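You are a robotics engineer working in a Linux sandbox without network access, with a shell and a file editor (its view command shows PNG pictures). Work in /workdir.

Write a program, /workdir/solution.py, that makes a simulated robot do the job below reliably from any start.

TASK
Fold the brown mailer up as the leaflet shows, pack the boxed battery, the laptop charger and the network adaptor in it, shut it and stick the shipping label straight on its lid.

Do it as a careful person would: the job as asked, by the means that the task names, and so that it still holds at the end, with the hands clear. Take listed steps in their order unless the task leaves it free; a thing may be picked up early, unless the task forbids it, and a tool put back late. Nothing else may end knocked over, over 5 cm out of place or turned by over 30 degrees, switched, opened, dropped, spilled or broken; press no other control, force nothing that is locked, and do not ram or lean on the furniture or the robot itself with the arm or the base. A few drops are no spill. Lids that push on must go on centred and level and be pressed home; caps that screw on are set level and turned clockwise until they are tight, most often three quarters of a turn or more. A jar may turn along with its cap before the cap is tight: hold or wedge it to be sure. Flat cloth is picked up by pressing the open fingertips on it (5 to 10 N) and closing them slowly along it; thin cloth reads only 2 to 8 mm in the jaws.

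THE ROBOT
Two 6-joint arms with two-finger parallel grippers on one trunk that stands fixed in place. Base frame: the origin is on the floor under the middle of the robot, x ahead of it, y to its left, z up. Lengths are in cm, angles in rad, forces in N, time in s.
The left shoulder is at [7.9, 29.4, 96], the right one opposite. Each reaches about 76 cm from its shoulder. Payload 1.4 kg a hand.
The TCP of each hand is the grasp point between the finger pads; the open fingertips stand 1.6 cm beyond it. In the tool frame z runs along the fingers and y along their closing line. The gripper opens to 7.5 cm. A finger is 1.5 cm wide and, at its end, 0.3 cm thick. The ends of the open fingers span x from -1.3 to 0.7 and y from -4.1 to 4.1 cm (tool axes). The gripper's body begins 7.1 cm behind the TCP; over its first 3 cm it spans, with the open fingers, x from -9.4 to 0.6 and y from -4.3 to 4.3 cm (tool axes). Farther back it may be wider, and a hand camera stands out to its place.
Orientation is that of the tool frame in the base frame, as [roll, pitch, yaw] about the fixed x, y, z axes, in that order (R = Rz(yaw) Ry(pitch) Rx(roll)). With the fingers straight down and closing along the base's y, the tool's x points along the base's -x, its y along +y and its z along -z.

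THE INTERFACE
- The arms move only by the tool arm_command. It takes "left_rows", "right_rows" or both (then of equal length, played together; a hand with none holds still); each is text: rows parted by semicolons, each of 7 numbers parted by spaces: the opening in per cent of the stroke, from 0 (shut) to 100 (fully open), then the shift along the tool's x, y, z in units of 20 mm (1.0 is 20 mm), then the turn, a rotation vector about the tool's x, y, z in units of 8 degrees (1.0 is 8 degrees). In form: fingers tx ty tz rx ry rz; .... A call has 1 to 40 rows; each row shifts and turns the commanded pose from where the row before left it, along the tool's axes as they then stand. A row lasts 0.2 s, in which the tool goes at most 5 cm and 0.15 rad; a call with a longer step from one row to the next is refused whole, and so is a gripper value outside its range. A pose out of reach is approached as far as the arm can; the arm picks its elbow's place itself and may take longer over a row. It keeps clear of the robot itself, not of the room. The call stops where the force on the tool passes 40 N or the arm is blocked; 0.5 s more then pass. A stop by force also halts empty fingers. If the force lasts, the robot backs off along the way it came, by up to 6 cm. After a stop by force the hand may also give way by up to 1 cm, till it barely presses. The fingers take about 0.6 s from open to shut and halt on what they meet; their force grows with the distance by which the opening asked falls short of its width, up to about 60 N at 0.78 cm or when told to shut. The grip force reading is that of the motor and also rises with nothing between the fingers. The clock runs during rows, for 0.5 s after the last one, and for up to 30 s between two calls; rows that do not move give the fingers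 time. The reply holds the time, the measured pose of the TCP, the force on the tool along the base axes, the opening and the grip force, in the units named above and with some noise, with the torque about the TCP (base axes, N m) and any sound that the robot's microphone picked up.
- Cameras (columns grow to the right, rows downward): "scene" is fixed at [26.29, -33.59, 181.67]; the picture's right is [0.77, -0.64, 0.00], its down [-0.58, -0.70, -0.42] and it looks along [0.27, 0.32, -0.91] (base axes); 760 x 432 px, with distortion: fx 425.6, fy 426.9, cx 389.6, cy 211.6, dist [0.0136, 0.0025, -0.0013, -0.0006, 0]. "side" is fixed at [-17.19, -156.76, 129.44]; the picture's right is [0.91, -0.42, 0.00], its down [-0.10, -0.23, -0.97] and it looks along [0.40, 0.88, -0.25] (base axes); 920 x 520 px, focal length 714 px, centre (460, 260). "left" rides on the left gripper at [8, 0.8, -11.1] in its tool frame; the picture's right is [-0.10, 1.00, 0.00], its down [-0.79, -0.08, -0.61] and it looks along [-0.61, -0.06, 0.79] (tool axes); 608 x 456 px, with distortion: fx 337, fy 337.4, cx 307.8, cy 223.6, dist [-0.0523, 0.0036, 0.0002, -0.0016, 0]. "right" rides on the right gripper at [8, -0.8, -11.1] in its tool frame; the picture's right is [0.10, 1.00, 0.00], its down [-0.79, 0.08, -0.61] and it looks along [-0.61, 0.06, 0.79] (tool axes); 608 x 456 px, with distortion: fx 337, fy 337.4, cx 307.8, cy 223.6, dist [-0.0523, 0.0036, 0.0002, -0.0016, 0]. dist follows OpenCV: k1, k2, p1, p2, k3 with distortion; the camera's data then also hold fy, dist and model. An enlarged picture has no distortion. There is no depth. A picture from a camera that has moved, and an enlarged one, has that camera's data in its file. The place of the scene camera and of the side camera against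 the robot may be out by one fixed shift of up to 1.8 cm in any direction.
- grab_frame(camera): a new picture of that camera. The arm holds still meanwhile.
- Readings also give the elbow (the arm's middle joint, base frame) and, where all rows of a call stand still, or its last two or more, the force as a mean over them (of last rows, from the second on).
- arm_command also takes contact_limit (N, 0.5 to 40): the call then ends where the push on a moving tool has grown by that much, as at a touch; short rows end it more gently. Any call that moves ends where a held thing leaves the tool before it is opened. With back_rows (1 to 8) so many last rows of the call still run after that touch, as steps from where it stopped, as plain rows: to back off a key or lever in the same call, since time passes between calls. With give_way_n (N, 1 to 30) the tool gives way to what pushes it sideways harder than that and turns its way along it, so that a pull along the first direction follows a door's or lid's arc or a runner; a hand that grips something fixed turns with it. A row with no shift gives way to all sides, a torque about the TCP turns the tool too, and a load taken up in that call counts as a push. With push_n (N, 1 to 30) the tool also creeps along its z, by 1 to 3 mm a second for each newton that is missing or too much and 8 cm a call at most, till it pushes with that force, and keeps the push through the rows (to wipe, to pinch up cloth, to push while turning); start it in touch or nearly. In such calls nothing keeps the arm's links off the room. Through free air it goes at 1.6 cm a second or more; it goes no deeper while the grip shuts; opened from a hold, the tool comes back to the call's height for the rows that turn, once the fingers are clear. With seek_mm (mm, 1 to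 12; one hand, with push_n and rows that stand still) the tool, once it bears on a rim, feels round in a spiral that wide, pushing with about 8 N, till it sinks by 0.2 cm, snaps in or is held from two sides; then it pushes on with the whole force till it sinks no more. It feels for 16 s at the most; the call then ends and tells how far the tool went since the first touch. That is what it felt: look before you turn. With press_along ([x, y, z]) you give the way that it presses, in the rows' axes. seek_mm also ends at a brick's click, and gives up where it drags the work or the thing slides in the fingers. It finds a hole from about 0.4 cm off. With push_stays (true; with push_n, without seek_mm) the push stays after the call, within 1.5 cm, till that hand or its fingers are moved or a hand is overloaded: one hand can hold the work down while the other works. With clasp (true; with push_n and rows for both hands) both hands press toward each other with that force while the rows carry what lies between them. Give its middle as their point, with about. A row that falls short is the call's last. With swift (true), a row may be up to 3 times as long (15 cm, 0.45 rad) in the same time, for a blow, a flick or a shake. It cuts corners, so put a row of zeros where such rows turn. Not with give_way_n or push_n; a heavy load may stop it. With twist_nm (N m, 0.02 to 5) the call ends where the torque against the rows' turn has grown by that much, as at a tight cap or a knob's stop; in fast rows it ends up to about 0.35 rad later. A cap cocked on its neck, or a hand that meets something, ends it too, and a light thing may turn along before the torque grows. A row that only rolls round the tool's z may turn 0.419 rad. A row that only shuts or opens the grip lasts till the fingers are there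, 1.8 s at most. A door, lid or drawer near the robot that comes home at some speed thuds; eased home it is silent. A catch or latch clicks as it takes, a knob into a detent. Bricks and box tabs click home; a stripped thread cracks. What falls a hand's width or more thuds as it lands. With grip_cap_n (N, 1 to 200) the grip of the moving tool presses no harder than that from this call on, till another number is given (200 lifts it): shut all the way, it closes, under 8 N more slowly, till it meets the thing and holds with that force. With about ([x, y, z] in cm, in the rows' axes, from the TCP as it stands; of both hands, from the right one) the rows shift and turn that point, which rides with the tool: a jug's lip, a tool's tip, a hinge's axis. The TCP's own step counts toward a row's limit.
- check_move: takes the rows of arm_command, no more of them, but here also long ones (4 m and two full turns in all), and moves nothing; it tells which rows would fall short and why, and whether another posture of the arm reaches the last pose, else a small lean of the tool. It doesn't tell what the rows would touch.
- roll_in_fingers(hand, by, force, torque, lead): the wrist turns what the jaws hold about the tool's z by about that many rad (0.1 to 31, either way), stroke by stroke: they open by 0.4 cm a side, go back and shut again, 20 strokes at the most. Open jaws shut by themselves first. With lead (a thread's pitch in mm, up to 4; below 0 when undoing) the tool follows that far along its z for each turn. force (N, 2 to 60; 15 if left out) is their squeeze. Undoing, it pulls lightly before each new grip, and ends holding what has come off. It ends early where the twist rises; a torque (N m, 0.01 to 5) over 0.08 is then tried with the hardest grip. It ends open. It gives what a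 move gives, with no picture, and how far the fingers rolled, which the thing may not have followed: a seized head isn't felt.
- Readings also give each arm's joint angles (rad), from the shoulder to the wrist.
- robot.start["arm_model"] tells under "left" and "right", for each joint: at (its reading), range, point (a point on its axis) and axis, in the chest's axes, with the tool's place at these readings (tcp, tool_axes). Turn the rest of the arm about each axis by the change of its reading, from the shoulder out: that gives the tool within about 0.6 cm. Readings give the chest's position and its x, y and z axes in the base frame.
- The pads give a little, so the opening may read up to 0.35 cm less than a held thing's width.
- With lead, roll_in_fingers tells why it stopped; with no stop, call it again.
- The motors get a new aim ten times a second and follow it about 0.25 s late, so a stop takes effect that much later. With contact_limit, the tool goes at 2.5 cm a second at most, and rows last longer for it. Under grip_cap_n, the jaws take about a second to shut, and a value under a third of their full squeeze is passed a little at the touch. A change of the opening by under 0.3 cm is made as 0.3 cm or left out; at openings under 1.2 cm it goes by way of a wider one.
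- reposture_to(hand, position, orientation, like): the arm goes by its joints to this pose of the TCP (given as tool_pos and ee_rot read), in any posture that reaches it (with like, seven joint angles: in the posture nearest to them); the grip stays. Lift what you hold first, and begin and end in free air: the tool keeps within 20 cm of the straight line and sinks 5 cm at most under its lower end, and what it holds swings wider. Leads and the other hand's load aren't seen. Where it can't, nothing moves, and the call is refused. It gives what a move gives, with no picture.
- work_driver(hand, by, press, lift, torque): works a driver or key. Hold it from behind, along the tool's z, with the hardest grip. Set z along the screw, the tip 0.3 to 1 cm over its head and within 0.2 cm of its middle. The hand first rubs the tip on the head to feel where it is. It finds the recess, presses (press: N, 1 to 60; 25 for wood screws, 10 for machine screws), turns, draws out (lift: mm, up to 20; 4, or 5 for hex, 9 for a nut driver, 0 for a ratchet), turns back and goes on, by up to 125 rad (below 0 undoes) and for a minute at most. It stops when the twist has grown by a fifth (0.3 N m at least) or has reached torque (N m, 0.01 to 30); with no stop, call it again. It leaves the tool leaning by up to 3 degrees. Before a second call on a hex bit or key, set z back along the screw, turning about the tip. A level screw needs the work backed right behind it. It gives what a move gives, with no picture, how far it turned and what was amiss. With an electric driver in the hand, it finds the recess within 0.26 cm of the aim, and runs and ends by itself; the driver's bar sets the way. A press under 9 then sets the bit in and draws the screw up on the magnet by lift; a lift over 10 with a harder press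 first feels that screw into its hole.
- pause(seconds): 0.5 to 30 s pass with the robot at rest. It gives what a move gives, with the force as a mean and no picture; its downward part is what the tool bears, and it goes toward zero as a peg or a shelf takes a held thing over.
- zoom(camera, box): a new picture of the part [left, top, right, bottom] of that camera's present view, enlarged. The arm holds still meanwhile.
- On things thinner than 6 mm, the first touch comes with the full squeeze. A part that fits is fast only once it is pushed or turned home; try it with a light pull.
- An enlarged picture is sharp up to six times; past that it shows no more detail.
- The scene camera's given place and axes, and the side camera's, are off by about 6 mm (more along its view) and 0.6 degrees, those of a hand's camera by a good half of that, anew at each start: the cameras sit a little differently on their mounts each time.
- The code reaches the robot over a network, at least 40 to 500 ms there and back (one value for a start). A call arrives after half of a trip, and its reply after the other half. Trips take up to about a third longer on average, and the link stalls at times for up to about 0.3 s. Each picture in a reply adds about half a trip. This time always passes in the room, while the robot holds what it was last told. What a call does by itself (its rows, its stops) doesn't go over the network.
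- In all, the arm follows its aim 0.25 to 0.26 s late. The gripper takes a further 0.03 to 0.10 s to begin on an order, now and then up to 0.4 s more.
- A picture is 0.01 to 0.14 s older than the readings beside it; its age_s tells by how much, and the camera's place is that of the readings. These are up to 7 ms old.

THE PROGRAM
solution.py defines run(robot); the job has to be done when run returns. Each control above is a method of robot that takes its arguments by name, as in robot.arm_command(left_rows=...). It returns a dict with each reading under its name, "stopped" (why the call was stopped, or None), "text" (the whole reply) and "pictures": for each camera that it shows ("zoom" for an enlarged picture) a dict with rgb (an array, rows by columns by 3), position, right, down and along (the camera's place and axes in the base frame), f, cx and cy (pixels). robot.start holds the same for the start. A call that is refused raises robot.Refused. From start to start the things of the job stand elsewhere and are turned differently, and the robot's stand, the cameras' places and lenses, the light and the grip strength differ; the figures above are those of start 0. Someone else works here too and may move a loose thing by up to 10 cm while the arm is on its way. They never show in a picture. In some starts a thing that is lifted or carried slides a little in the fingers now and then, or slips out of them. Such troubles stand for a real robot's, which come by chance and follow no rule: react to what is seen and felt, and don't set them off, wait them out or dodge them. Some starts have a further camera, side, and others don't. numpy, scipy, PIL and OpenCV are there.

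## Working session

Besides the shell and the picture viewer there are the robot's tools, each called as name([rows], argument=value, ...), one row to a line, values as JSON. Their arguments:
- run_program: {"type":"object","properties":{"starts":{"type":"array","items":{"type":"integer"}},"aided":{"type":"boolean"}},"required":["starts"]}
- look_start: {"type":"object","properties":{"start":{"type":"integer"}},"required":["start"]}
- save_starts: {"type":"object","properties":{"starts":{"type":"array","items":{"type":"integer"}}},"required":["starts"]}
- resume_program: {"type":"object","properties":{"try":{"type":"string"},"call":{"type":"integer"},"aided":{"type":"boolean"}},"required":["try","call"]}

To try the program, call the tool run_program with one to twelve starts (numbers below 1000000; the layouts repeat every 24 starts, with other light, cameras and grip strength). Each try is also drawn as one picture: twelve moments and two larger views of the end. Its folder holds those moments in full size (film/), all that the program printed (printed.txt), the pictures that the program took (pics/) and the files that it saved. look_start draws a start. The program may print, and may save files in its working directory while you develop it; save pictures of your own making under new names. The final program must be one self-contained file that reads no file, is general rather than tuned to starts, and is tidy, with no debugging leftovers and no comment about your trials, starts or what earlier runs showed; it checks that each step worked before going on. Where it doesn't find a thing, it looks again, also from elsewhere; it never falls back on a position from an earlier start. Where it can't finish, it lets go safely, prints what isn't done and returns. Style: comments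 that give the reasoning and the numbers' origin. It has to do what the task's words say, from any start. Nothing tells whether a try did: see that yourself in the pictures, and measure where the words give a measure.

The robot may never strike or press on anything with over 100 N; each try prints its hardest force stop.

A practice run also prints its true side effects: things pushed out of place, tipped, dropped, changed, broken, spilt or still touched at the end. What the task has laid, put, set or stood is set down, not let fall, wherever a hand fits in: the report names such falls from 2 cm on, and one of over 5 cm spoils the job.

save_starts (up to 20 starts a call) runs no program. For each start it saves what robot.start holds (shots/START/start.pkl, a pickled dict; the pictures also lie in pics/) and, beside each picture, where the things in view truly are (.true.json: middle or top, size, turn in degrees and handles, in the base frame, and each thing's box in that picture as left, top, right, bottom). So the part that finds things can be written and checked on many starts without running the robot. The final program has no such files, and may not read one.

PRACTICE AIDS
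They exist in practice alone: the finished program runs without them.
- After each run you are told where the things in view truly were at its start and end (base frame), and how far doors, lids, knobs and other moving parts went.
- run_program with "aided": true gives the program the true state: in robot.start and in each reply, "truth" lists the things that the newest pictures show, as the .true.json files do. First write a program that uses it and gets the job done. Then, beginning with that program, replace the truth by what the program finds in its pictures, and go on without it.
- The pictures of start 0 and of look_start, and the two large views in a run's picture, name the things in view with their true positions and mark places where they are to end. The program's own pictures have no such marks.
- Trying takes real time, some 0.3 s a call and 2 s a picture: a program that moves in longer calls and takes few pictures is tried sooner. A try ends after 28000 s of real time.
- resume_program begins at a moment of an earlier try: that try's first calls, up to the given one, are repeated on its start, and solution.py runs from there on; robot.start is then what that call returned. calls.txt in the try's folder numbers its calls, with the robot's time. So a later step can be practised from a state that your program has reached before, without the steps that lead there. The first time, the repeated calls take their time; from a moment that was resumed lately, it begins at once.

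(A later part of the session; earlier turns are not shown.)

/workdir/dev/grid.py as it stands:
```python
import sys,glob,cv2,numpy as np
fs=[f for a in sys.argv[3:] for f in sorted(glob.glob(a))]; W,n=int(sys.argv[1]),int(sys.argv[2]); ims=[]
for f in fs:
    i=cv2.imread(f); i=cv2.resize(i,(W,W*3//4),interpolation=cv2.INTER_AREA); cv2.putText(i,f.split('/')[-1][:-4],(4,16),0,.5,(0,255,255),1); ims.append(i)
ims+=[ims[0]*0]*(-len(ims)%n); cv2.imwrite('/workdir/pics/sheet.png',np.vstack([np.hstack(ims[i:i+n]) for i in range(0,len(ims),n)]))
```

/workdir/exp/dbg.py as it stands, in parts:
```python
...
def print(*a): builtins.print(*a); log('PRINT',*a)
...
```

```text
truly, at the start (base frame, cm): brown mailer middle [49.2, 0.8, 74.1], turned 122.0 degrees; boxed battery middle [58.3, 30.8, 74.8], turned -99.0 degrees; brown mailer inside top [48.9, 0.6, 74.3], turned 122.0 degrees; laptop charger middle [48.2, 28.4, 75.1], turned 51.0 degrees; network adaptor middle [44.7, -29.5, 74.8], turned 129.0 degrees; shipping label middle [59.6, -40.6, 81.5], turned -73.0 degrees; brown mailer right inner wall middle [37.5, 19.3, 74.1], turned to 0.0 degrees (shut 90.0, open 0.0); brown mailer right wall top middle [39.6, 16.0, 74.1], turned to 0.0 degrees (shut 90.0, open 0.0); brown mailer left lid wing middle [41.3, -18.2, 74.1], turned to 0.0 degrees (shut 90.0, open 0.0); brown mailer tuck flap middle [28.1, -12.5, 74.1], turned to -0.0 degrees (shut 90.0, open 0.0); brown mailer right outer wall middle [41.7, 12.7, 74.1], turned to -0.0 degrees (shut 90.0, open 0.0); label feeder middle [63.9, -39.4, 77.7], turned -73.0 degrees
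truly, at the end (base frame, cm): brown mailer middle [36.7, 2.2, 74.1], turned -92.0 degrees; boxed battery middle [36.8, 2.4, 75.1], turned 88.0 degrees; brown mailer inside top [37.1, 2.2, 74.3], turned -92.0 degrees; laptop charger middle [36.8, 5.4, 77.1], turned 88.0 degrees; network adaptor middle [36.2, -2.8, 76.8], turned 178.0 degrees; shipping label middle [36.0, 1.1, 81.4], turned -90.0 degrees; brown mailer left wall top middle [37.0, 12.2, 81.4], turned to 90.6 degrees (shut 90.0, open 0.0); brown mailer left front ear middle [34.3, 12.3, 77.7], turned to 89.4 degrees (shut 90.0, open 0.0); brown mailer left outer wall middle [37.1, 12.5, 77.8], turned to 89.6 degrees (shut 90.0, open 0.0); brown mailer left lid wing middle [37.3, 11.4, 78.6], turned to 89.2 degrees (shut 90.0, open 0.0); brown mailer left inner wall middle [37.0, 11.8, 77.9], turned to 88.8 degrees (shut 90.0, open 0.0); brown mailer left back ear middle [39.7, 12.1, 77.6], turned to 89.4 degrees (shut 90.0, open 0.0); brown mailer right wall top middle [36.4, -7.8, 81.5], turned to 89.4 degrees (shut 90.0, open 0.0); brown mailer right front ear middle [33.6, -7.7, 77.7], turned to 89.4 degrees (shut 90.0, open 0.0); brown mailer right outer wall middle [36.4, -8.2, 77.8], turned to 89.6 degrees (shut 90.0, open 0.0); brown mailer right inner wall middle [36.4, -7.4, 77.9], turned to 90.0 degrees (shut 90.0, open 0.0)
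truly, parts that move: brown mailer right inner wall turns from 90 (shut) to 0 (open) degrees: 0 at the start, 0 to 111.1 on the way, 90 at the end; brown mailer right wall top turns from 90 (shut) to 0 (open) degrees: 0 at the start, 0 to 90 on the way, 89.4 at the end; brown mailer left lid wing turns from 90 (shut) to 0 (open) degrees: 0 at the start, -1.6 to 116.4 on the way, 89.2 at the end; brown mailer tuck flap turns from 90 (shut) to 0 (open) degrees: -0 at the start, -0 to 138.5 on the way, 88.2 at the end; brown mailer right outer wall turns from 90 (shut) to 0 (open) degrees: -0 at the start, -0 to 90.4 on the way, 89.6 at the end; brown mailer lid turns from 90 (shut) to 0 (open) degrees: -0 at the start, -37.7 to 91.5 on the way, 91.5 at the end; brown mailer left back ear turns from 90 (shut) to 0 (open) degrees: 0 at the start, -30 to 154.9 on the way, 89.4 at the end; brown mailer back wall turns from 90 (shut) to 0 (open) degrees: -0 at the start, -0 to 149.1 on the way, 91 at the end
Done: find the things.
Done: fold up the front and back walls.
Done: fold in the ears.
Done: fold and lock the end walls.
Done: pack the three items.
Done: shut the mailer.
Done: stick on the label.

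start 141: the program ran to its end; ended at 1790 s after 716 calls; force stops 0; side effects: none; picture: runs/173_start141/film.png
truly, at the start (base frame, cm): brown mailer middle [43.4, -4.5, 74.1], turned -93.0 degrees; boxed battery middle [51.1, 34.3, 74.8], turned -162.0 degrees; brown mailer inside top [43.8, -4.5, 74.3], turned -93.0 degrees; laptop charger middle [67.2, 39.2, 75.1], turned 41.0 degrees; network adaptor middle [51.5, -43.3, 74.8], turned -47.0 degrees; shipping label middle [69.8, -31.0, 81.5], turned -102.0 degrees; brown mailer right front ear middle [34.3, -16.2, 74.1], turned to -0.0 degrees (shut 90.0, open 0.0); brown mailer front wall middle [34.9, -4.0, 74.1], turned to -0.0 degrees (shut 90.0, open 0.0); brown mailer right outer wall middle [42.6, -18.5, 74.1], turned to -0.0 degrees (shut 90.0, open 0.0); brown mailer right wall top middle [42.4, -22.5, 74.1], turned to 0.0 degrees (shut 90.0, open 0.0); brown mailer right inner wall middle [42.1, -26.4, 74.1], turned to 0.0 degrees (shut 90.0, open 0.0); brown mailer right back ear middle [51.1, -17.1, 74.1], turned to 0.0 degrees (shut 90.0, open 0.0); brown mailer left front ear middle [35.7, 8.1, 74.1], turned to -0.0 degrees (shut 90.0, open 0.0); brown mailer back wall middle [52.0, -5.0, 74.1], turned to -0.0 degrees (shut 90.0, open 0.0); brown mailer left outer wall middle [44.2, 9.5, 74.1], turned to -0.0 degrees (shut 90.0, open 0.0); brown mailer right lid wing middle [59.5, -17.3, 74.1], turned to 0.0 degrees (shut 90.0, open 0.0)
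truly, at the end (base frame, cm): brown mailer middle [43.1, 0.4, 74.1], turned -88.0 degrees; boxed battery middle [43.3, 0.3, 75.1], turned 92.0 degrees; brown mailer inside top [43.5, 0.4, 74.3], turned -88.0 degrees; laptop charger middle [43.2, 4.4, 77.1], turned -89.0 degrees; network adaptor middle [44.0, -4.7, 76.8], turned 1.0 degrees; shipping label middle [42.6, -0.9, 81.4], turned -86.0 degrees; brown mailer left wall top middle [42.8, 10.4, 81.5], turned to 89.4 degrees (shut 90.0, open 0.0); brown mailer right wall top middle [43.4, -9.6, 81.4], turned to 90.6 degrees (shut 90.0, open 0.0); brown mailer right front ear middle [40.6, -9.7, 77.7], turned to 89.5 degrees (shut 90.0, open 0.0); brown mailer left front ear middle [40.0, 10.4, 77.7], turned to 89.4 degrees (shut 90.0, open 0.0); brown mailer left outer wall middle [42.8, 10.8, 77.8], turned to 89.6 degrees (shut 90.0, open 0.0); brown mailer right outer wall middle [43.4, -9.9, 77.8], turned to 89.6 degrees (shut 90.0, open 0.0); brown mailer left inner wall middle [42.8, 10.1, 77.9], turned to 90.0 degrees (shut 90.0, open 0.0); brown mailer left lid wing middle [43.1, 9.7, 78.6], turned to 89.2 degrees (shut 90.0, open 0.0); brown mailer right inner wall middle [43.4, -9.2, 77.9], turned to 88.9 degrees (shut 90.0, open 0.0); brown mailer right lid wing middle [43.7, -8.8, 78.6], turned to 89.2 degrees (shut 90.0, open 0.0)
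truly, parts that move: brown mailer right front ear turns from 90 (shut) to 0 (open) degrees: -0 at the start, -7.5 to 158.2 on the way, 89.5 at the end; brown mailer front wall turns from 90 (shut) to 0 (open) degrees: -0 at the start, -0.4 to 140.2 on the way, 89.3 at the end; brown mailer right outer wall turns from 90 (shut) to 0 (open) degrees: -0 at the start, -0 to 90.3 on the way, 89.6 at the end; brown mailer right wall top turns from 90 (shut) to 0 (open) degrees: 0 at the start, -0.4 to 92.2 on the way, 90.6 at the end; brown mailer right inner wall turns from 90 (shut) to 0 (open) degrees: 0 at the start, 0 to 110.8 on the way, 88.9 at the end; brown mailer right back ear turns from 90 (shut) to 0 (open) degrees: 0 at the start, -30.8 to 158.3 on the way, 89.4 at the end; brown mailer left front ear turns from 90 (shut) to 0 (open) degrees: -0 at the start, -7.5 to 153.3 on the way, 89.4 at the end; brown mailer back wall turns from 90 (shut) to 0 (open) degrees: -0 at the start, -0 to 149.4 on the way, 91 at the end
Done: find the things.
Done: fold up the front and back walls.
Done: fold in the ears.
Done: fold and lock the end walls.
Done: pack the three items.
Done: shut the mailer.
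Done: stick on the label.

start 142: the program ran to its end; ended at 1771 s after 744 calls; force stops 0; side effects: none; picture: runs/173_start142/film.png
truly, at the start (base frame, cm): brown mailer middle [36.0, -4.2, 74.1], turned -111.0 degrees; boxed battery middle [33.9, 33.5, 74.8], turned -35.0 degrees; brown mailer inside top [36.4, -4.4, 74.3], turned -111.0 degrees; laptop charger middle [27.2, 18.0, 75.1], turned -158.0 degrees; network adaptor middle [30.6, -44.8, 74.8], turned -108.0 degrees; shipping label middle [47.5, -42.2, 81.5], turned -56.0 degrees; brown mailer front wall middle [28.1, -1.2, 74.1], turned to -0.0 degrees (shut 90.0, open 0.0); brown mailer left front ear middle [32.6, 10.1, 74.1], turned to -0.0 degrees (shut 90.0, open 0.0); brown mailer left outer wall middle [41.1, 8.9, 74.1], turned to -0.0 degrees (shut 90.0, open 0.0); brown mailer left wall top middle [42.5, 12.6, 74.1], turned to 0.0 degrees (shut 90.0, open 0.0); brown mailer right front ear middle [23.8, -12.6, 74.1], turned to -0.0 degrees (shut 90.0, open 0.0); brown mailer right wall top middle [29.6, -21.0, 74.1], turned to 0.0 degrees (shut 90.0, open 0.0); brown mailer right outer wall middle [31.0, -17.3, 74.1], turned to -0.0 degrees (shut 90.0, open 0.0); brown mailer right inner wall middle [28.2, -24.6, 74.1], turned to 0.0 degrees (shut 90.0, open 0.0); brown mailer left inner wall middle [43.9, 16.2, 74.1], turned to 0.0 degrees (shut 90.0, open 0.0); brown mailer back wall middle [44.0, -7.3, 74.1], turned to -0.0 degrees (shut 90.0, open 0.0)
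truly, at the end (base frame, cm): brown mailer middle [45.7, -2.6, 74.1], turned -79.0 degrees; boxed battery middle [45.8, -2.4, 75.1], turned 102.0 degrees; brown mailer inside top [46.1, -2.5, 74.3], turned -79.0 degrees; laptop charger middle [45.6, -0.1, 77.1], turned 100.0 degrees; network adaptor middle [47.5, -7.7, 76.8], turned 13.0 degrees; shipping label middle [45.6, -4.0, 81.4], turned -79.0 degrees; label feeder middle [51.2, -39.7, 77.7], turned -56.0 degrees; brown mailer right wall top middle [47.7, -12.4, 81.5], turned to 89.0 degrees (shut 90.0, open 0.0); brown mailer right front ear middle [45.0, -13.0, 77.7], turned to 89.4 degrees (shut 90.0, open 0.0); brown mailer left wall top middle [43.8, 7.2, 81.5], turned to 90.3 degrees (shut 90.0, open 0.0); brown mailer right outer wall middle [47.7, -12.8, 77.8], turned to 89.6 degrees (shut 90.0, open 0.0); brown mailer right inner wall middle [47.6, -12.1, 77.9], turned to 90.4 degrees (shut 90.0, open 0.0); brown mailer right lid wing middle [47.8, -11.6, 78.6], turned to 89.2 degrees (shut 90.0, open 0.0); brown mailer left front ear middle [41.0, 6.7, 77.7], turned to 89.4 degrees (shut 90.0, open 0.0); brown mailer left outer wall middle [43.7, 7.5, 77.8], turned to 89.6 degrees (shut 90.0, open 0.0); brown mailer left inner wall middle [43.8, 6.8, 77.9], turned to 89.2 degrees (shut 90.0, open 0.0)
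truly, parts that move: brown mailer front wall turns from 90 (shut) to 0 (open) degrees: -0 at the start, -0 to 138.4 on the way, 89.3 at the end; brown mailer left front ear turns from 90 (shut) to 0 (open) degrees: -0 at the start, -5.1 to 150.2 on the way, 89.4 at the end; brown mailer left outer wall turns from 90 (shut) to 0 (open) degrees: -0 at the start, -0.1 to 90.3 on the way, 89.6 at the end; brown mailer left wall top turns from 90 (shut) to 0 (open) degrees: 0 at the start, -0.4 to 97.7 on the way, 90.3 at the end; brown mailer right front ear turns from 90 (shut) to 0 (open) degrees: -0 at the start, -5.1 to 146.7 on the way, 89.4 at the end; brown mailer right wall top turns from 90 (shut) to 0 (open) degrees: 0 at the start, 0 to 89.9 on the way, 89 at the end; brown mailer right outer wall turns from 90 (shut) to 0 (open) degrees: -0 at the start, -0 to 90.3 on the way, 89.6 at the end; brown mailer right inner wall turns from 90 (shut) to 0 (open) degrees: 0 at the start, 0 to 111.1 on the way, 90.4 at the end
Done: find the things.
Done: fold up the front and back walls.
Done: fold in the ears.
Done: fold and lock the end walls.
Done: pack the three items.
Done: shut the mailer.
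Done: stick on the label.

start 143: the program ran to its end; ended at 1840 s after 829 calls; force stops 1, the hardest at 40 N; side effects: none; picture: runs/173_start143/film.png
truly, at the start (base frame, cm): brown mailer middle [36.4, -7.2, 74.1], turned -80.0 degrees; boxed battery middle [55.2, 22.4, 74.8], turned -170.0 degrees; brown mailer inside top [36.8, -7.1, 74.3], turned -80.0 degrees; laptop charger middle [33.2, 30.5, 75.1], turned 22.0 degrees; network adaptor middle [30.6, -36.5, 74.8], turned -91.0 degrees; shipping label middle [37.4, -45.7, 81.5], turned -94.0 degrees; brown mailer left front ear middle [26.0, 3.3, 74.1], turned to -0.0 degrees (shut 90.0, open 0.0); brown mailer left outer wall middle [33.9, 6.6, 74.1], turned to -0.0 degrees (shut 90.0, open 0.0); brown mailer left wall top middle [33.2, 10.5, 74.1], turned to 0.0 degrees (shut 90.0, open 0.0); brown mailer left inner wall middle [32.5, 14.4, 74.1], turned to 0.0 degrees (shut 90.0, open 0.0); brown mailer right wall top middle [39.6, -24.9, 74.1], turned to 0.0 degrees (shut 90.0, open 0.0); brown mailer right inner wall middle [40.3, -28.7, 74.1], turned to 0.0 degrees (shut 90.0, open 0.0); brown mailer right front ear middle [30.3, -20.6, 74.1], turned to -0.0 degrees (shut 90.0, open 0.0); brown mailer right outer wall middle [38.9, -20.9, 74.1], turned to -0.0 degrees (shut 90.0, open 0.0); brown mailer front wall middle [28.0, -8.7, 74.1], turned to -0.0 degrees (shut 90.0, open 0.0); brown mailer left back ear middle [42.5, 6.3, 74.1], turned to 0.0 degrees (shut 90.0, open 0.0)
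truly, at the end (base frame, cm): brown mailer middle [36.2, 1.0, 74.1], turned -89.0 degrees; boxed battery middle [36.3, 1.2, 75.1], turned 91.0 degrees; brown mailer inside top [36.6, 1.0, 74.3], turned -89.0 degrees; laptop charger middle [36.2, 3.8, 77.1], turned -89.0 degrees; network adaptor middle [36.7, -4.2, 76.8], turned 0.0 degrees; shipping label middle [36.0, -0.1, 81.4], turned -87.0 degrees; label feeder middle [41.7, -45.9, 77.7], turned -94.0 degrees; brown mailer left wall top middle [36.0, 11.0, 81.4], turned to 90.6 degrees (shut 90.0, open 0.0); brown mailer left front ear middle [33.2, 10.9, 77.7], turned to 89.4 degrees (shut 90.0, open 0.0); brown mailer left outer wall middle [36.0, 11.3, 77.8], turned to 89.6 degrees (shut 90.0, open 0.0); brown mailer right wall top middle [36.3, -9.0, 81.4], turned to 94.1 degrees (shut 90.0, open 0.0); brown mailer left lid wing middle [36.3, 10.2, 78.6], turned to 89.2 degrees (shut 90.0, open 0.0); brown mailer left inner wall middle [36.0, 10.6, 77.9], turned to 88.8 degrees (shut 90.0, open 0.0); brown mailer left back ear middle [38.7, 11.0, 77.6], turned to 89.4 degrees (shut 90.0, open 0.0); brown mailer right front ear middle [33.6, -9.1, 77.7], turned to 89.4 degrees (shut 90.0, open 0.0); brown mailer right outer wall middle [36.3, -9.4, 77.8], turned to 89.6 degrees (shut 90.0, open 0.0)
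truly, parts that move: brown mailer left front ear turns from 90 (shut) to 0 (open) degrees: -0 at the start, -7 to 156.8 on the way, 89.4 at the end; brown mailer left outer wall turns from 90 (shut) to 0 (open) degrees: -0 at the start, -0.1 to 90.3 on the way, 89.6 at the end; brown mailer left wall top turns from 90 (shut) to 0 (open) degrees: 0 at the start, -0.4 to 90.9 on the way, 90.6 at the end; brown mailer left inner wall turns from 90 (shut) to 0 (open) degrees: 0 at the start, 0 to 110.2 on the way, 88.8 at the end; brown mailer right wall top turns from 90 (shut) to 0 (open) degrees: 0 at the start, 0 to 94.4 on the way, 94.1 at the end; brown mailer right inner wall turns from 90 (shut) to 0 (open) degrees: 0 at the start, 0 to 111.4 on the way, 85.3 at the end; brown mailer right front ear turns from 90 (shut) to 0 (open) degrees: -0 at the start, -7 to 147.2 on the way, 89.4 at the end; brown mailer right outer wall turns from 90 (shut) to 0 (open) degrees: -0 at the start, -0 to 90 on the way, 89.6 at the end
Done: find the things.
Done: fold up the front and back walls.
Done: fold in the ears.
Setback: the battery has been moved.
Setback: stopped in row 1 (right hand): the force on the tool passed its limit at 40 N (the readings are from after the stop); the commanded pose is now the measured one.
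Done: fold and lock the end walls.
Done: pack the three items.
Done: shut the mailer.
Done: stick on the label.
```

```bash
cd /workdir; cat runs/173_start131/printed.txt; sed -n 55,124p runs/173_start131/calls.txt | awk '{printf "%s:%s:%s ", $1,$2,$4}'; echo; ls runs/173_start131/pics | grep png | tr '\n' ' '; cat src/56_place.py
```

```text
Done: find the things.
Setback: a row fell short.
Stopped: the charger is nowhere to be seen. Not done: fold up the front and back walls; fold in the ears; fold and lock the end walls; pack the three items; shut the mailer; stick on the label.
55:105.3:zoom 56:107.8:arm_command 57:109.0:arm_command 58:109.1:grab_frame 59:117.2:arm_command 60:120.1:arm_command 61:121.3:arm_command 62:122.2:arm_command 63:123.2:arm_command 64:124.6:arm_command 65:127.5:arm_command 66:129.7:arm_command 67:131.3:arm_command 68:132.1:reposture_to 69:136.5:arm_command 70:137.3:reposture_to 71:138.1:arm_command 72:138.9:reposture_to 73:139.7:reposture_to 74:140.9:arm_command 75:141.8:arm_command 76:144.2:arm_command 77:147.8:arm_command 78:147.9:zoom 79:149.2:arm_command 80:150.4:arm_command 81:150.5:grab_frame 82:150.8:zoom 83:151.0:zoom 84:153.8:arm_command 85:156.4:arm_command 86:156.5:grab_frame 87:156.7:zoom 88:156.9:zoom 89:160.7:arm_command 90:164.3:arm_command 91:164.4:grab_frame 92:164.7:zoom 93:164.9:zoom 94:171.3:arm_command 95:172.4:pause 96:172.5:grab_frame 97:179.6:arm_command 98:183.5:arm_command 99:184.6:pause 100:184.7:grab_frame 101:188.7:arm_command 102:193.0:arm_command 103:194.1:pause 104:194.2:grab_frame 105:198.5:arm_command 106:202.8:arm_command 107:203.9:pause 108:204.0:grab_frame 109:208.3:arm_command 110:213.7:arm_command 111:214.7:pause 112:214.8:grab_frame 113:220.1:arm_command 114:225.4:arm_command 115:226.5:pause 116:226.6:grab_frame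 117:231.9:arm_command 118:233.8:arm_command 119:235.6:arm_command 120:235.7:grab_frame 121:235.9:zoom 122:236.1:zoom 123:238.1:arm_command 124:239.9:arm_command 
000_left.png 000_right.png 000_scene.png 000_side.png 004_scene.png 005_zoom.png 009_left.png 012_left.png 016_left.png 020_left.png 024_left.png 027_left.png 031_left.png 035_left.png 040_right.png 044_right.png 048_right.png 052_right.png 056_right.png 060_right.png 064_right.png 068_right.png 070_zoom.png 074_scene.png 099_zoom.png 102_scene.png 103_zoom.png 104_zoom.png 107_scene.png 108_zoom.png 109_zoom.png 112_scene.png 113_zoom.png 114_zoom.png 117_left.png 122_right.png 127_left.png 132_right.png 137_left.png 142_right.png 146_scene.png 147_zoom.png 148_zoom.png 

# ---------------------------------------------------------------------------
# Making room: before each step the mailer is brought to a place where the
# hands can do that step, and the items are moved out of their way
# ---------------------------------------------------------------------------
PIVOT = pose(p=(0, 3, 0))  # the blank needs the least room when it turns about this point
# The inside corners of the blank's right half: where a fingertip sits in each, and which way it opens.
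CORNERS = ((14.9, -5.6, -45), (14.9, 5.6, 45), (11.7, 12.45, 5), (9.7, 21.55, 35))
# The corners of the shut fingers, at their end and 3 cm up.
FINGER_END = np.array([(x, s * y, z) for back, y, z in ((-0.6, 0.3, 1.6), (-3.3, 0.72, -1.4))
                       for x in (back, 0.7) for s in (1, -1)])


def low_rim(angles):
    rim = rim_of(mailer_parts(pose(), angles))[::2]
    return rim[rim[:, 2] < 9]


def work_balls(cell, B, needs):
    """The arms at the poses that a step needs (pairs of a side and a pose), and their room to the joints' ends."""
    solved = [(side, *cell.arms.cal[side].solve(B @ mirror(side, T))) for side, T in needs]
    return (np.vstack([arm_balls(side, q, hand_balls(side, 20)) for side, q, _ in solved]),
            15 * min(room for _, _, room in solved))


def best_place(cell, needs, lenience=0.0):
    """The place with the best margins for a step, and what it is worth; the present one if that is nearly as good."""
    floor, planes, rim = Floor(cell, cell.fixtures()), planes_of(cell.fixtures()), low_rim(cell.angles)

    def worth(B):
        # The front crease has to lie on the table. A finger that starts just off the table would catch on its edge.
        margin = min(floor.gap(apply(B, rim)), floor.inside(apply(B, [(-10, -4.9, 0), (10, -4.9, 0)])) + 1.5)
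        if cell.angles["front"] < 10:
            margin = min(margin, abs(floor.inside(apply(B, (0, -12.9, 0)))) + 0.6)
        if margin > 0:
            balls, room = work_balls(cell, B, needs)
            margin = min(margin, room, gap_to_trunk(balls) + 1.5, gaps(balls, planes).min())
        return min(margin, 3) - 0.02 * np.linalg.norm((level(B) - (41, 0, -math.pi / 2)) * (1, 1, 20))

    here = worth(cell.B)
    if here > 2 - lenience:
        return cell.B, here
    places = [flat_pose(x, y, rad(yaw), TABLE_Z) for x in np.arange(36, 46, 1.5) for y in np.arange(-10, 18, 2.5)
              for yaw in range(-110, -64, 7)]
    best = max(places, key=worth)
    return (cell.B, here) if here > worth(best) - 0.7 - lenience else (best, worth(best))


def slide_path(cell, goal):
    """Closely spaced poses that take the mailer to the goal, past the feeder and the leaflet."""
    floor, rim, flat = Floor(cell, cell.fixtures()), low_rim(cell.angles), cell.lid_lies_flat()
    start, end = level(cell.B @ PIVOT), level(goal @ PIVOT)

    def pose_at(node):
        return flat_pose(*node, TABLE_Z) @ inv(PIVOT)

    def margin(node):
        B = pose_at(node)
        return min(floor.gap(apply(B, rim)), floor.inside(apply(B, (0, 6 * flat, 0))) - 2 - 3 * flat)

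    def line(a, b):
        return np.linspace(a, b, math.ceil(np.linalg.norm((b - a)[:2]) / 1.4 + abs(b - a)[2] / 0.09) + 1)[1:]

    turn = wrap(end[2] - start[2])
    for wanted, turn in itertools.product((2.5, 1.2, 0.4), (turn, turn - math.copysign(2 * math.pi, turn))):
        end[2] = start[2] + turn
        tight = [margin(start), margin(end)]

        def free(node):
            return margin(node) > min(wanted, *(g - 0.6 + 0.1 * np.linalg.norm((node - e) * (1, 1, 15))
                                                for g, e in zip(tight, (start, end))))

        spots = [np.array([x, y, start[2] + turn * t]) for x in range(36, 53, 4) for y in range(-12, 13, 4)
                 for t in np.linspace(0, 1, 2 + int(abs(turn) / 0.7))]
        route = cheapest_route([start, end] + list(filter(free, spots)), (1, 1, 15), lambda a, b: all(map(free, line(a, b))))
        if route:
            return [cell.B] + [pose_at(node) for a, b in zip(route, route[1:]) for node in line(a, b)]
    raise Trouble("there is no room to slide the mailer")


def ramp(T, toward):
    """How high above its lowest point the shut fingers first meet an edge. From 0.3 cm on they would ride over the card."""
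    points = FINGER_END @ T[:3, :3].T
    return points[np.argmax(points @ (toward - 1.3 * UP)), 2] - points[:, 2].min()


class Track:
    """The way of one hand's fingertips in a corner of the blank, as far along a path as that hand can go."""

    def __init__(self, cell, path, side, seat, out, turn):
        rate, floor = cell.rater(side, 0, ["mailer"]), Floor(cell, [])
        points = np.array([apply(B, seat) for B in path])
        self.seat, self.out, self.poses, self.ways, self.balls, self.worth = seat, out, [], [], [], []
        for k, (B, point) in enumerate(zip(path, points)):
            way = unit(points[min(k + 2, len(path) - 1)] - points[max(k - 2, 0)] + 1e-6)
            T = trailing(cell, side, point, turn)
            first = shifted(T, B[:3, :3] @ out * 1.6 * (k == 0))
            margin = min(rate([first]), floor.inside(apply(first, TIP)) + 0.3)
            # A rubber tip that is pushed over the table digs in once it is 17 degrees ahead of its wrist,
            # though a short stroke can't build up much force even then.
            if margin < 0.8 or (T[:3, 2] @ way > 0.25 and k > 4):
                break
            riding = max(ramp(T, -B[:3, :3] @ rot(UP * a) @ out) for a in (-0.85, 0.85))
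            self.worth.append(np.interp(riding, (0.15, 0.3), (1, 0.2)) + 0.02 * min(margin, 3))
            self.poses.append(T)
            self.ways.append(way)
            q = solve_arm(side, shifted(first, UP * 3 * (k == 0)))[0]
            self.balls.append(np.vstack([arm_balls(side, q, hand_balls(side, 0))[::2], upper_arm(side, q)]))


def best_tracks(cell, path):
    """Tracks for both hands, in corners that face each other, and how many steps of the path they make."""
    raised = max(cell.angles["front"], cell.angles["bottom"]) > 12
    tracks = {side: [Track(cell, path, side, np.array([s * x, y, 0.1]), rot(UP * rad(way)) @ X * (s, 1, 1), turn)
                     for x, y, way in CORNERS if y > 10 or not raised for s in (1, -1) for turn in range(-90, 91, 30)]
              for side in SIDES}
    options = []
    for left, right in itertools.product(*tracks.values()):
        line, count = unit(right.seat - left.seat + 1e-6), min(len(left.poses), len(right.poses))
        if count > 1 and min(right.out @ line, -left.out @ line) > 0.78:
            worth = np.minimum.accumulate(np.minimum(left.worth[:count], right.worth[:count]))
            options.append((worth, left, right))
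    best = (0, 0, None)
    for worth, left, right in sorted(options, key=lambda option: -option[0].sum()):
        if worth.sum() > best[0]:
            count = next((k for k in range(len(worth)) if gap_between(left.balls[k], right.balls[k]) < 6.8), len(worth))
            if count > 1 and worth[:count].sum() > best[0]:
                best = (worth[:count].sum(), count, dict(left=left, right=right))
    if best[2] is None:
        raise Trouble("the hands can't reach the blank")
    note("slide", best[1], len(path), "%.1f" % best[0], [t.seat[:2] for t in best[2].values()])
    return best[2], best[1]


def slide_blank(cell, path):
    """Fingertips can't drag card over the table. So they stand on the table and clamp it between two of its corners."""
    arms, (tracks, count) = cell.arms, best_tracks(cell, path[:26])
    line = tracks["right"].seat - tracks["left"].seat

    def beside(side, k, height):
        return shifted(tracks[side].poses[k], path[k][:3, :3] @ tracks[side].out * 1.6 + UP * height)

    def clamping(side, k, ahead):
        # The push ahead makes up for the drag of the tips, which have to bear on the table.
        inward = path[k][:3, :3] @ unit(line) * (1 if side == "left" else -1)
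        return shifted(tracks[side].poses[k], sunk[side]), 3.5 * inward + ahead * tracks[side].ways[k] - 4 * UP

    for side in SIDES:
        cell.go(side, beside(side, 0, 4), 0)
    arms.move_both(lambda s: [beside(s, 0, 1)], 5)
    level_push = {s: arms.settle(s) * (1, 1, 0) for s in SIDES}
    arms.move_both(lambda s: [(beside(s, 0, 0), level_push[s] - UP * force) for force in (0, 6)], 5)
    [say(Hand(cell, s), "down") for s in SIDES]
    # The arms are stiff up and down, so a few millimetres of error in the table's height would undo that push.
    sunk = {s: -UP * arms.lag(s)[2] for s in SIDES}
    for steps in np.array_split(range(count), math.ceil(count / 7)):
        arms.move_both(lambda s: [clamping(s, k, 3.5 * (k > 0)) for k in (steps[0], *steps, steps[-1])], 8)
        cell.B = path[steps[-1]]
        tips = [apply(arms.at(s), TIP) for s in SIDES]
        slipped = np.linalg.norm(line) - np.linalg.norm(tips[1] - tips[0])
        note("  ", steps[-1], "slipped %.1f" % slipped, *[arms.lag(s) for s in SIDES])
        if abs(slipped) > 1.6:
            break
    # A finger that has slipped into a slit or under the card has to come out by as much before it rises.
    out = {s: cell.B[:3, :3] @ tracks[s].out * (1.2 + np.clip(slipped, 0, 2.5)) for s in SIDES}
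    arms.move_both(lambda s: [arms.at(s)] + [shifted(arms.at(s), out[s] + UP * z) for z in (0.4, 0.4, 5)], 6)
    for side in SIDES:
        cell.go_home(side)


def slide_by_wall(cell, path, side):
    hand = Hand(cell, side)
    pinch(hand)
    held = on_front_wall(88)
    cell.arms.move(side, [B @ mirror(side, shifted(held, UP * 0.2)) for B in path + path[-1:] * 2], 8)
    cell.B = path[-1]
    hand.move([(held, -15 * UP)])


def slide_shut(cell, path):
    """The shut box is clamped by its ends, between the fingertips of both hands."""
    arms, T = cell.arms, tool((10.8, 0, 3), (-30, 20, -8))

    def clamping(side, B, ahead):
        held = B @ mirror(side, T)
        way = unit((path[-1] @ mirror(side, T) - held)[:3, 3] + 1e-6)
        return held, B[:3, 0] * (10 if side == "left" else -10) + ahead * way

    for side in SIDES:
        Hand(cell, side).go(shifted(T, X * 3), 0)
    arms.move_both(lambda s: [cell.B @ mirror(s, T), clamping(s, cell.B, 0)] + [clamping(s, B, 3) for B in path[1:-1]]
                   + [clamping(s, path[-1], 0)] * 2, 5)
    cell.B = path[-1]
    arms.move_both(lambda s: [arms.at(s), cell.B @ mirror(s, shifted(T, X * 4))], 6)
    for side in SIDES:
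        cell.go_home(side)


def make_room(cell, needs, holder=None):
    """Slide the mailer and set items aside until the hands are free for the poses that a step needs."""
    cell.needs, slides = needs, 0
    for _ in range(16):
        # A slide ends within about 1 cm and 4 degrees, so there is no use in asking for the very best place.
        goal = best_place(cell, needs, 0.4 * min(slides, 3))[0]
        if goal is not cell.B: note("place", pp(cell.B), "->", pp(goal))
        path = [goal] if goal is cell.B else slide_path(cell, goal)
        balls = work_balls(cell, goal, needs)[0]
        swept = [(slab, B @ T) for B in path for slab, T in mailer_parts(pose(), cell.angles) if T[2, 3] < 9]
        busy = Floor(cell, swept, balls[balls[:, 2] - balls[:, 3] < TABLE_Z + 3.5])
        in_the_way = [name for name, T in cell.items.items() if busy.gap(rim_of(item_parts(name, T))) < 1.2]
        try:
            if in_the_way:
                unpinch(cell)
                name = max(in_the_way, key=lambda name: ease_of_picking(cell, name, cell.items[name]) > 0)
                note("aside", name, pp(cell.items[name]))
                put_aside(cell, name, busy, goal)
                locate(cell, name)
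                continue
            if goal is cell.B:
                return
            slides += 1
            if cell.lid_lies_flat():
                if any(cell.arms.push[side].any() for side in SIDES):
                    cell.back_off()
                    inspect(cell, [])
                slide_blank(cell, path)
            elif cell.angles["lid"] > 85:
                slide_shut(cell, path)
            else:
                slide_by_wall(cell, path, cell.pinching or holder or "left")
        except Trouble as trouble:
            cell.recover(trouble)
            for name in set(ITEM_SIZES) - set(cell.packed):
                locate(cell, name)
        inspect(cell, [])
    raise Trouble("could not make room for the hands")
```

View /workdir/runs/173_start131/film.png

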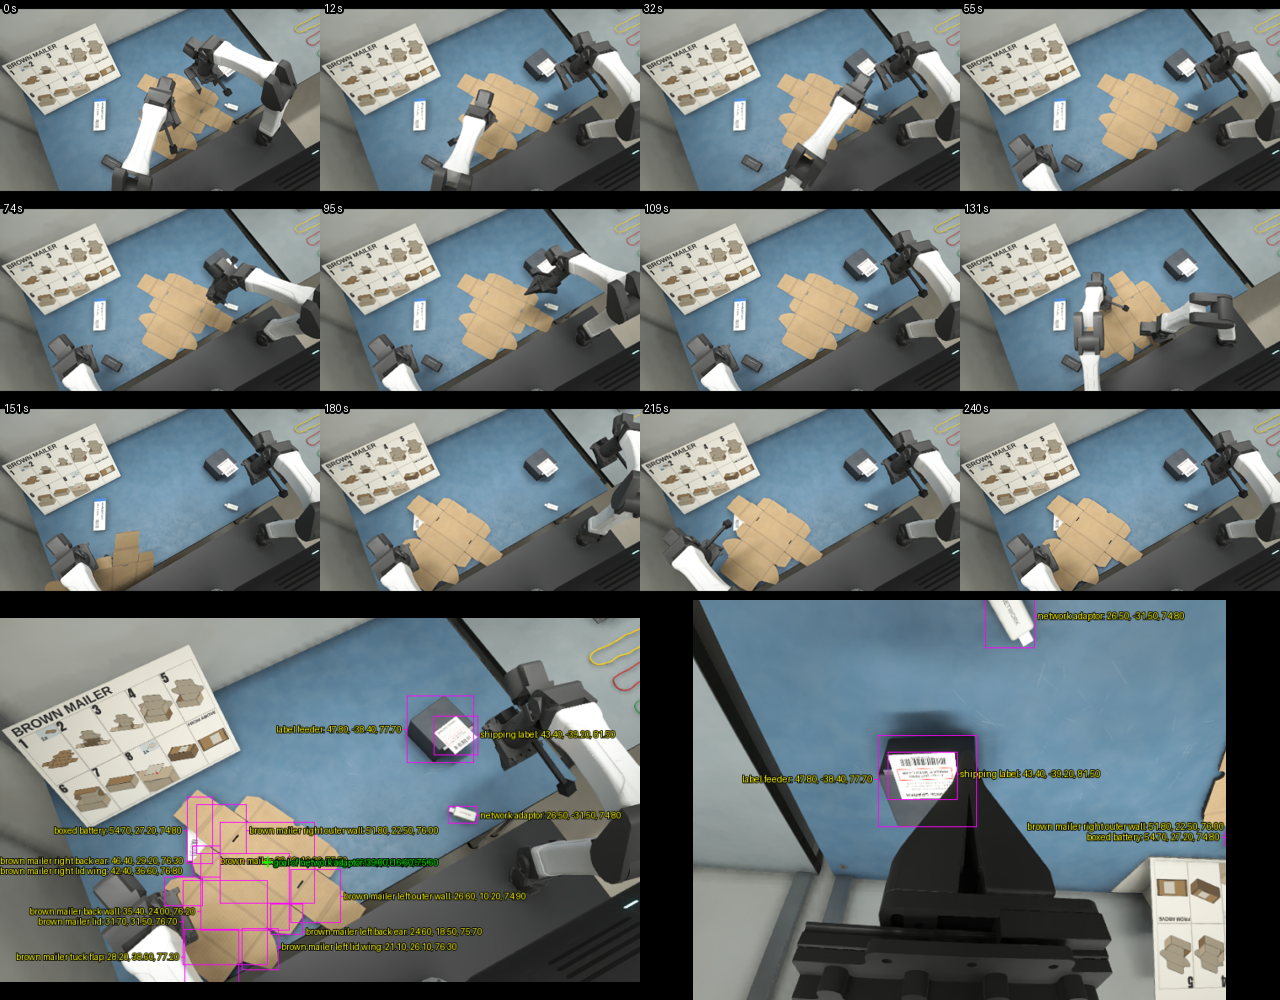

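```bash
cd /workdir; python3 - <<'E'
from PIL import Image
import glob
ims=[]
for s in (126,127,132,133,136,137,138,139,141,142,143):
    f=Image.open(f'runs/173_start{s}/film.png'); 
    last=sorted(glob.glob(f'runs/173_start{s}/pics/*_zoom.png'),key=lambda p:int(p.split('/')[-1].split('_')[0]))[-1]
    ims.append(last)
print(' '.join(ims)); open('/tmp/l.txt','w').write(' '.join(ims))
E
python3 dev/grid.py 400 4 $(cat /tmp/l.txt)
```

```text
runs/173_start126/pics/827_zoom.png runs/173_start127/pics/809_zoom.png runs/173_start132/pics/833_zoom.png runs/173_start133/pics/850_zoom.png runs/173_start136/pics/858_zoom.png runs/173_start137/pics/1122_zoom.png runs/173_start138/pics/884_zoom.png runs/173_start139/pics/864_zoom.png runs/173_start141/pics/783_zoom.png runs/173_start142/pics/810_zoom.png runs/173_start143/pics/895_zoom.png
```

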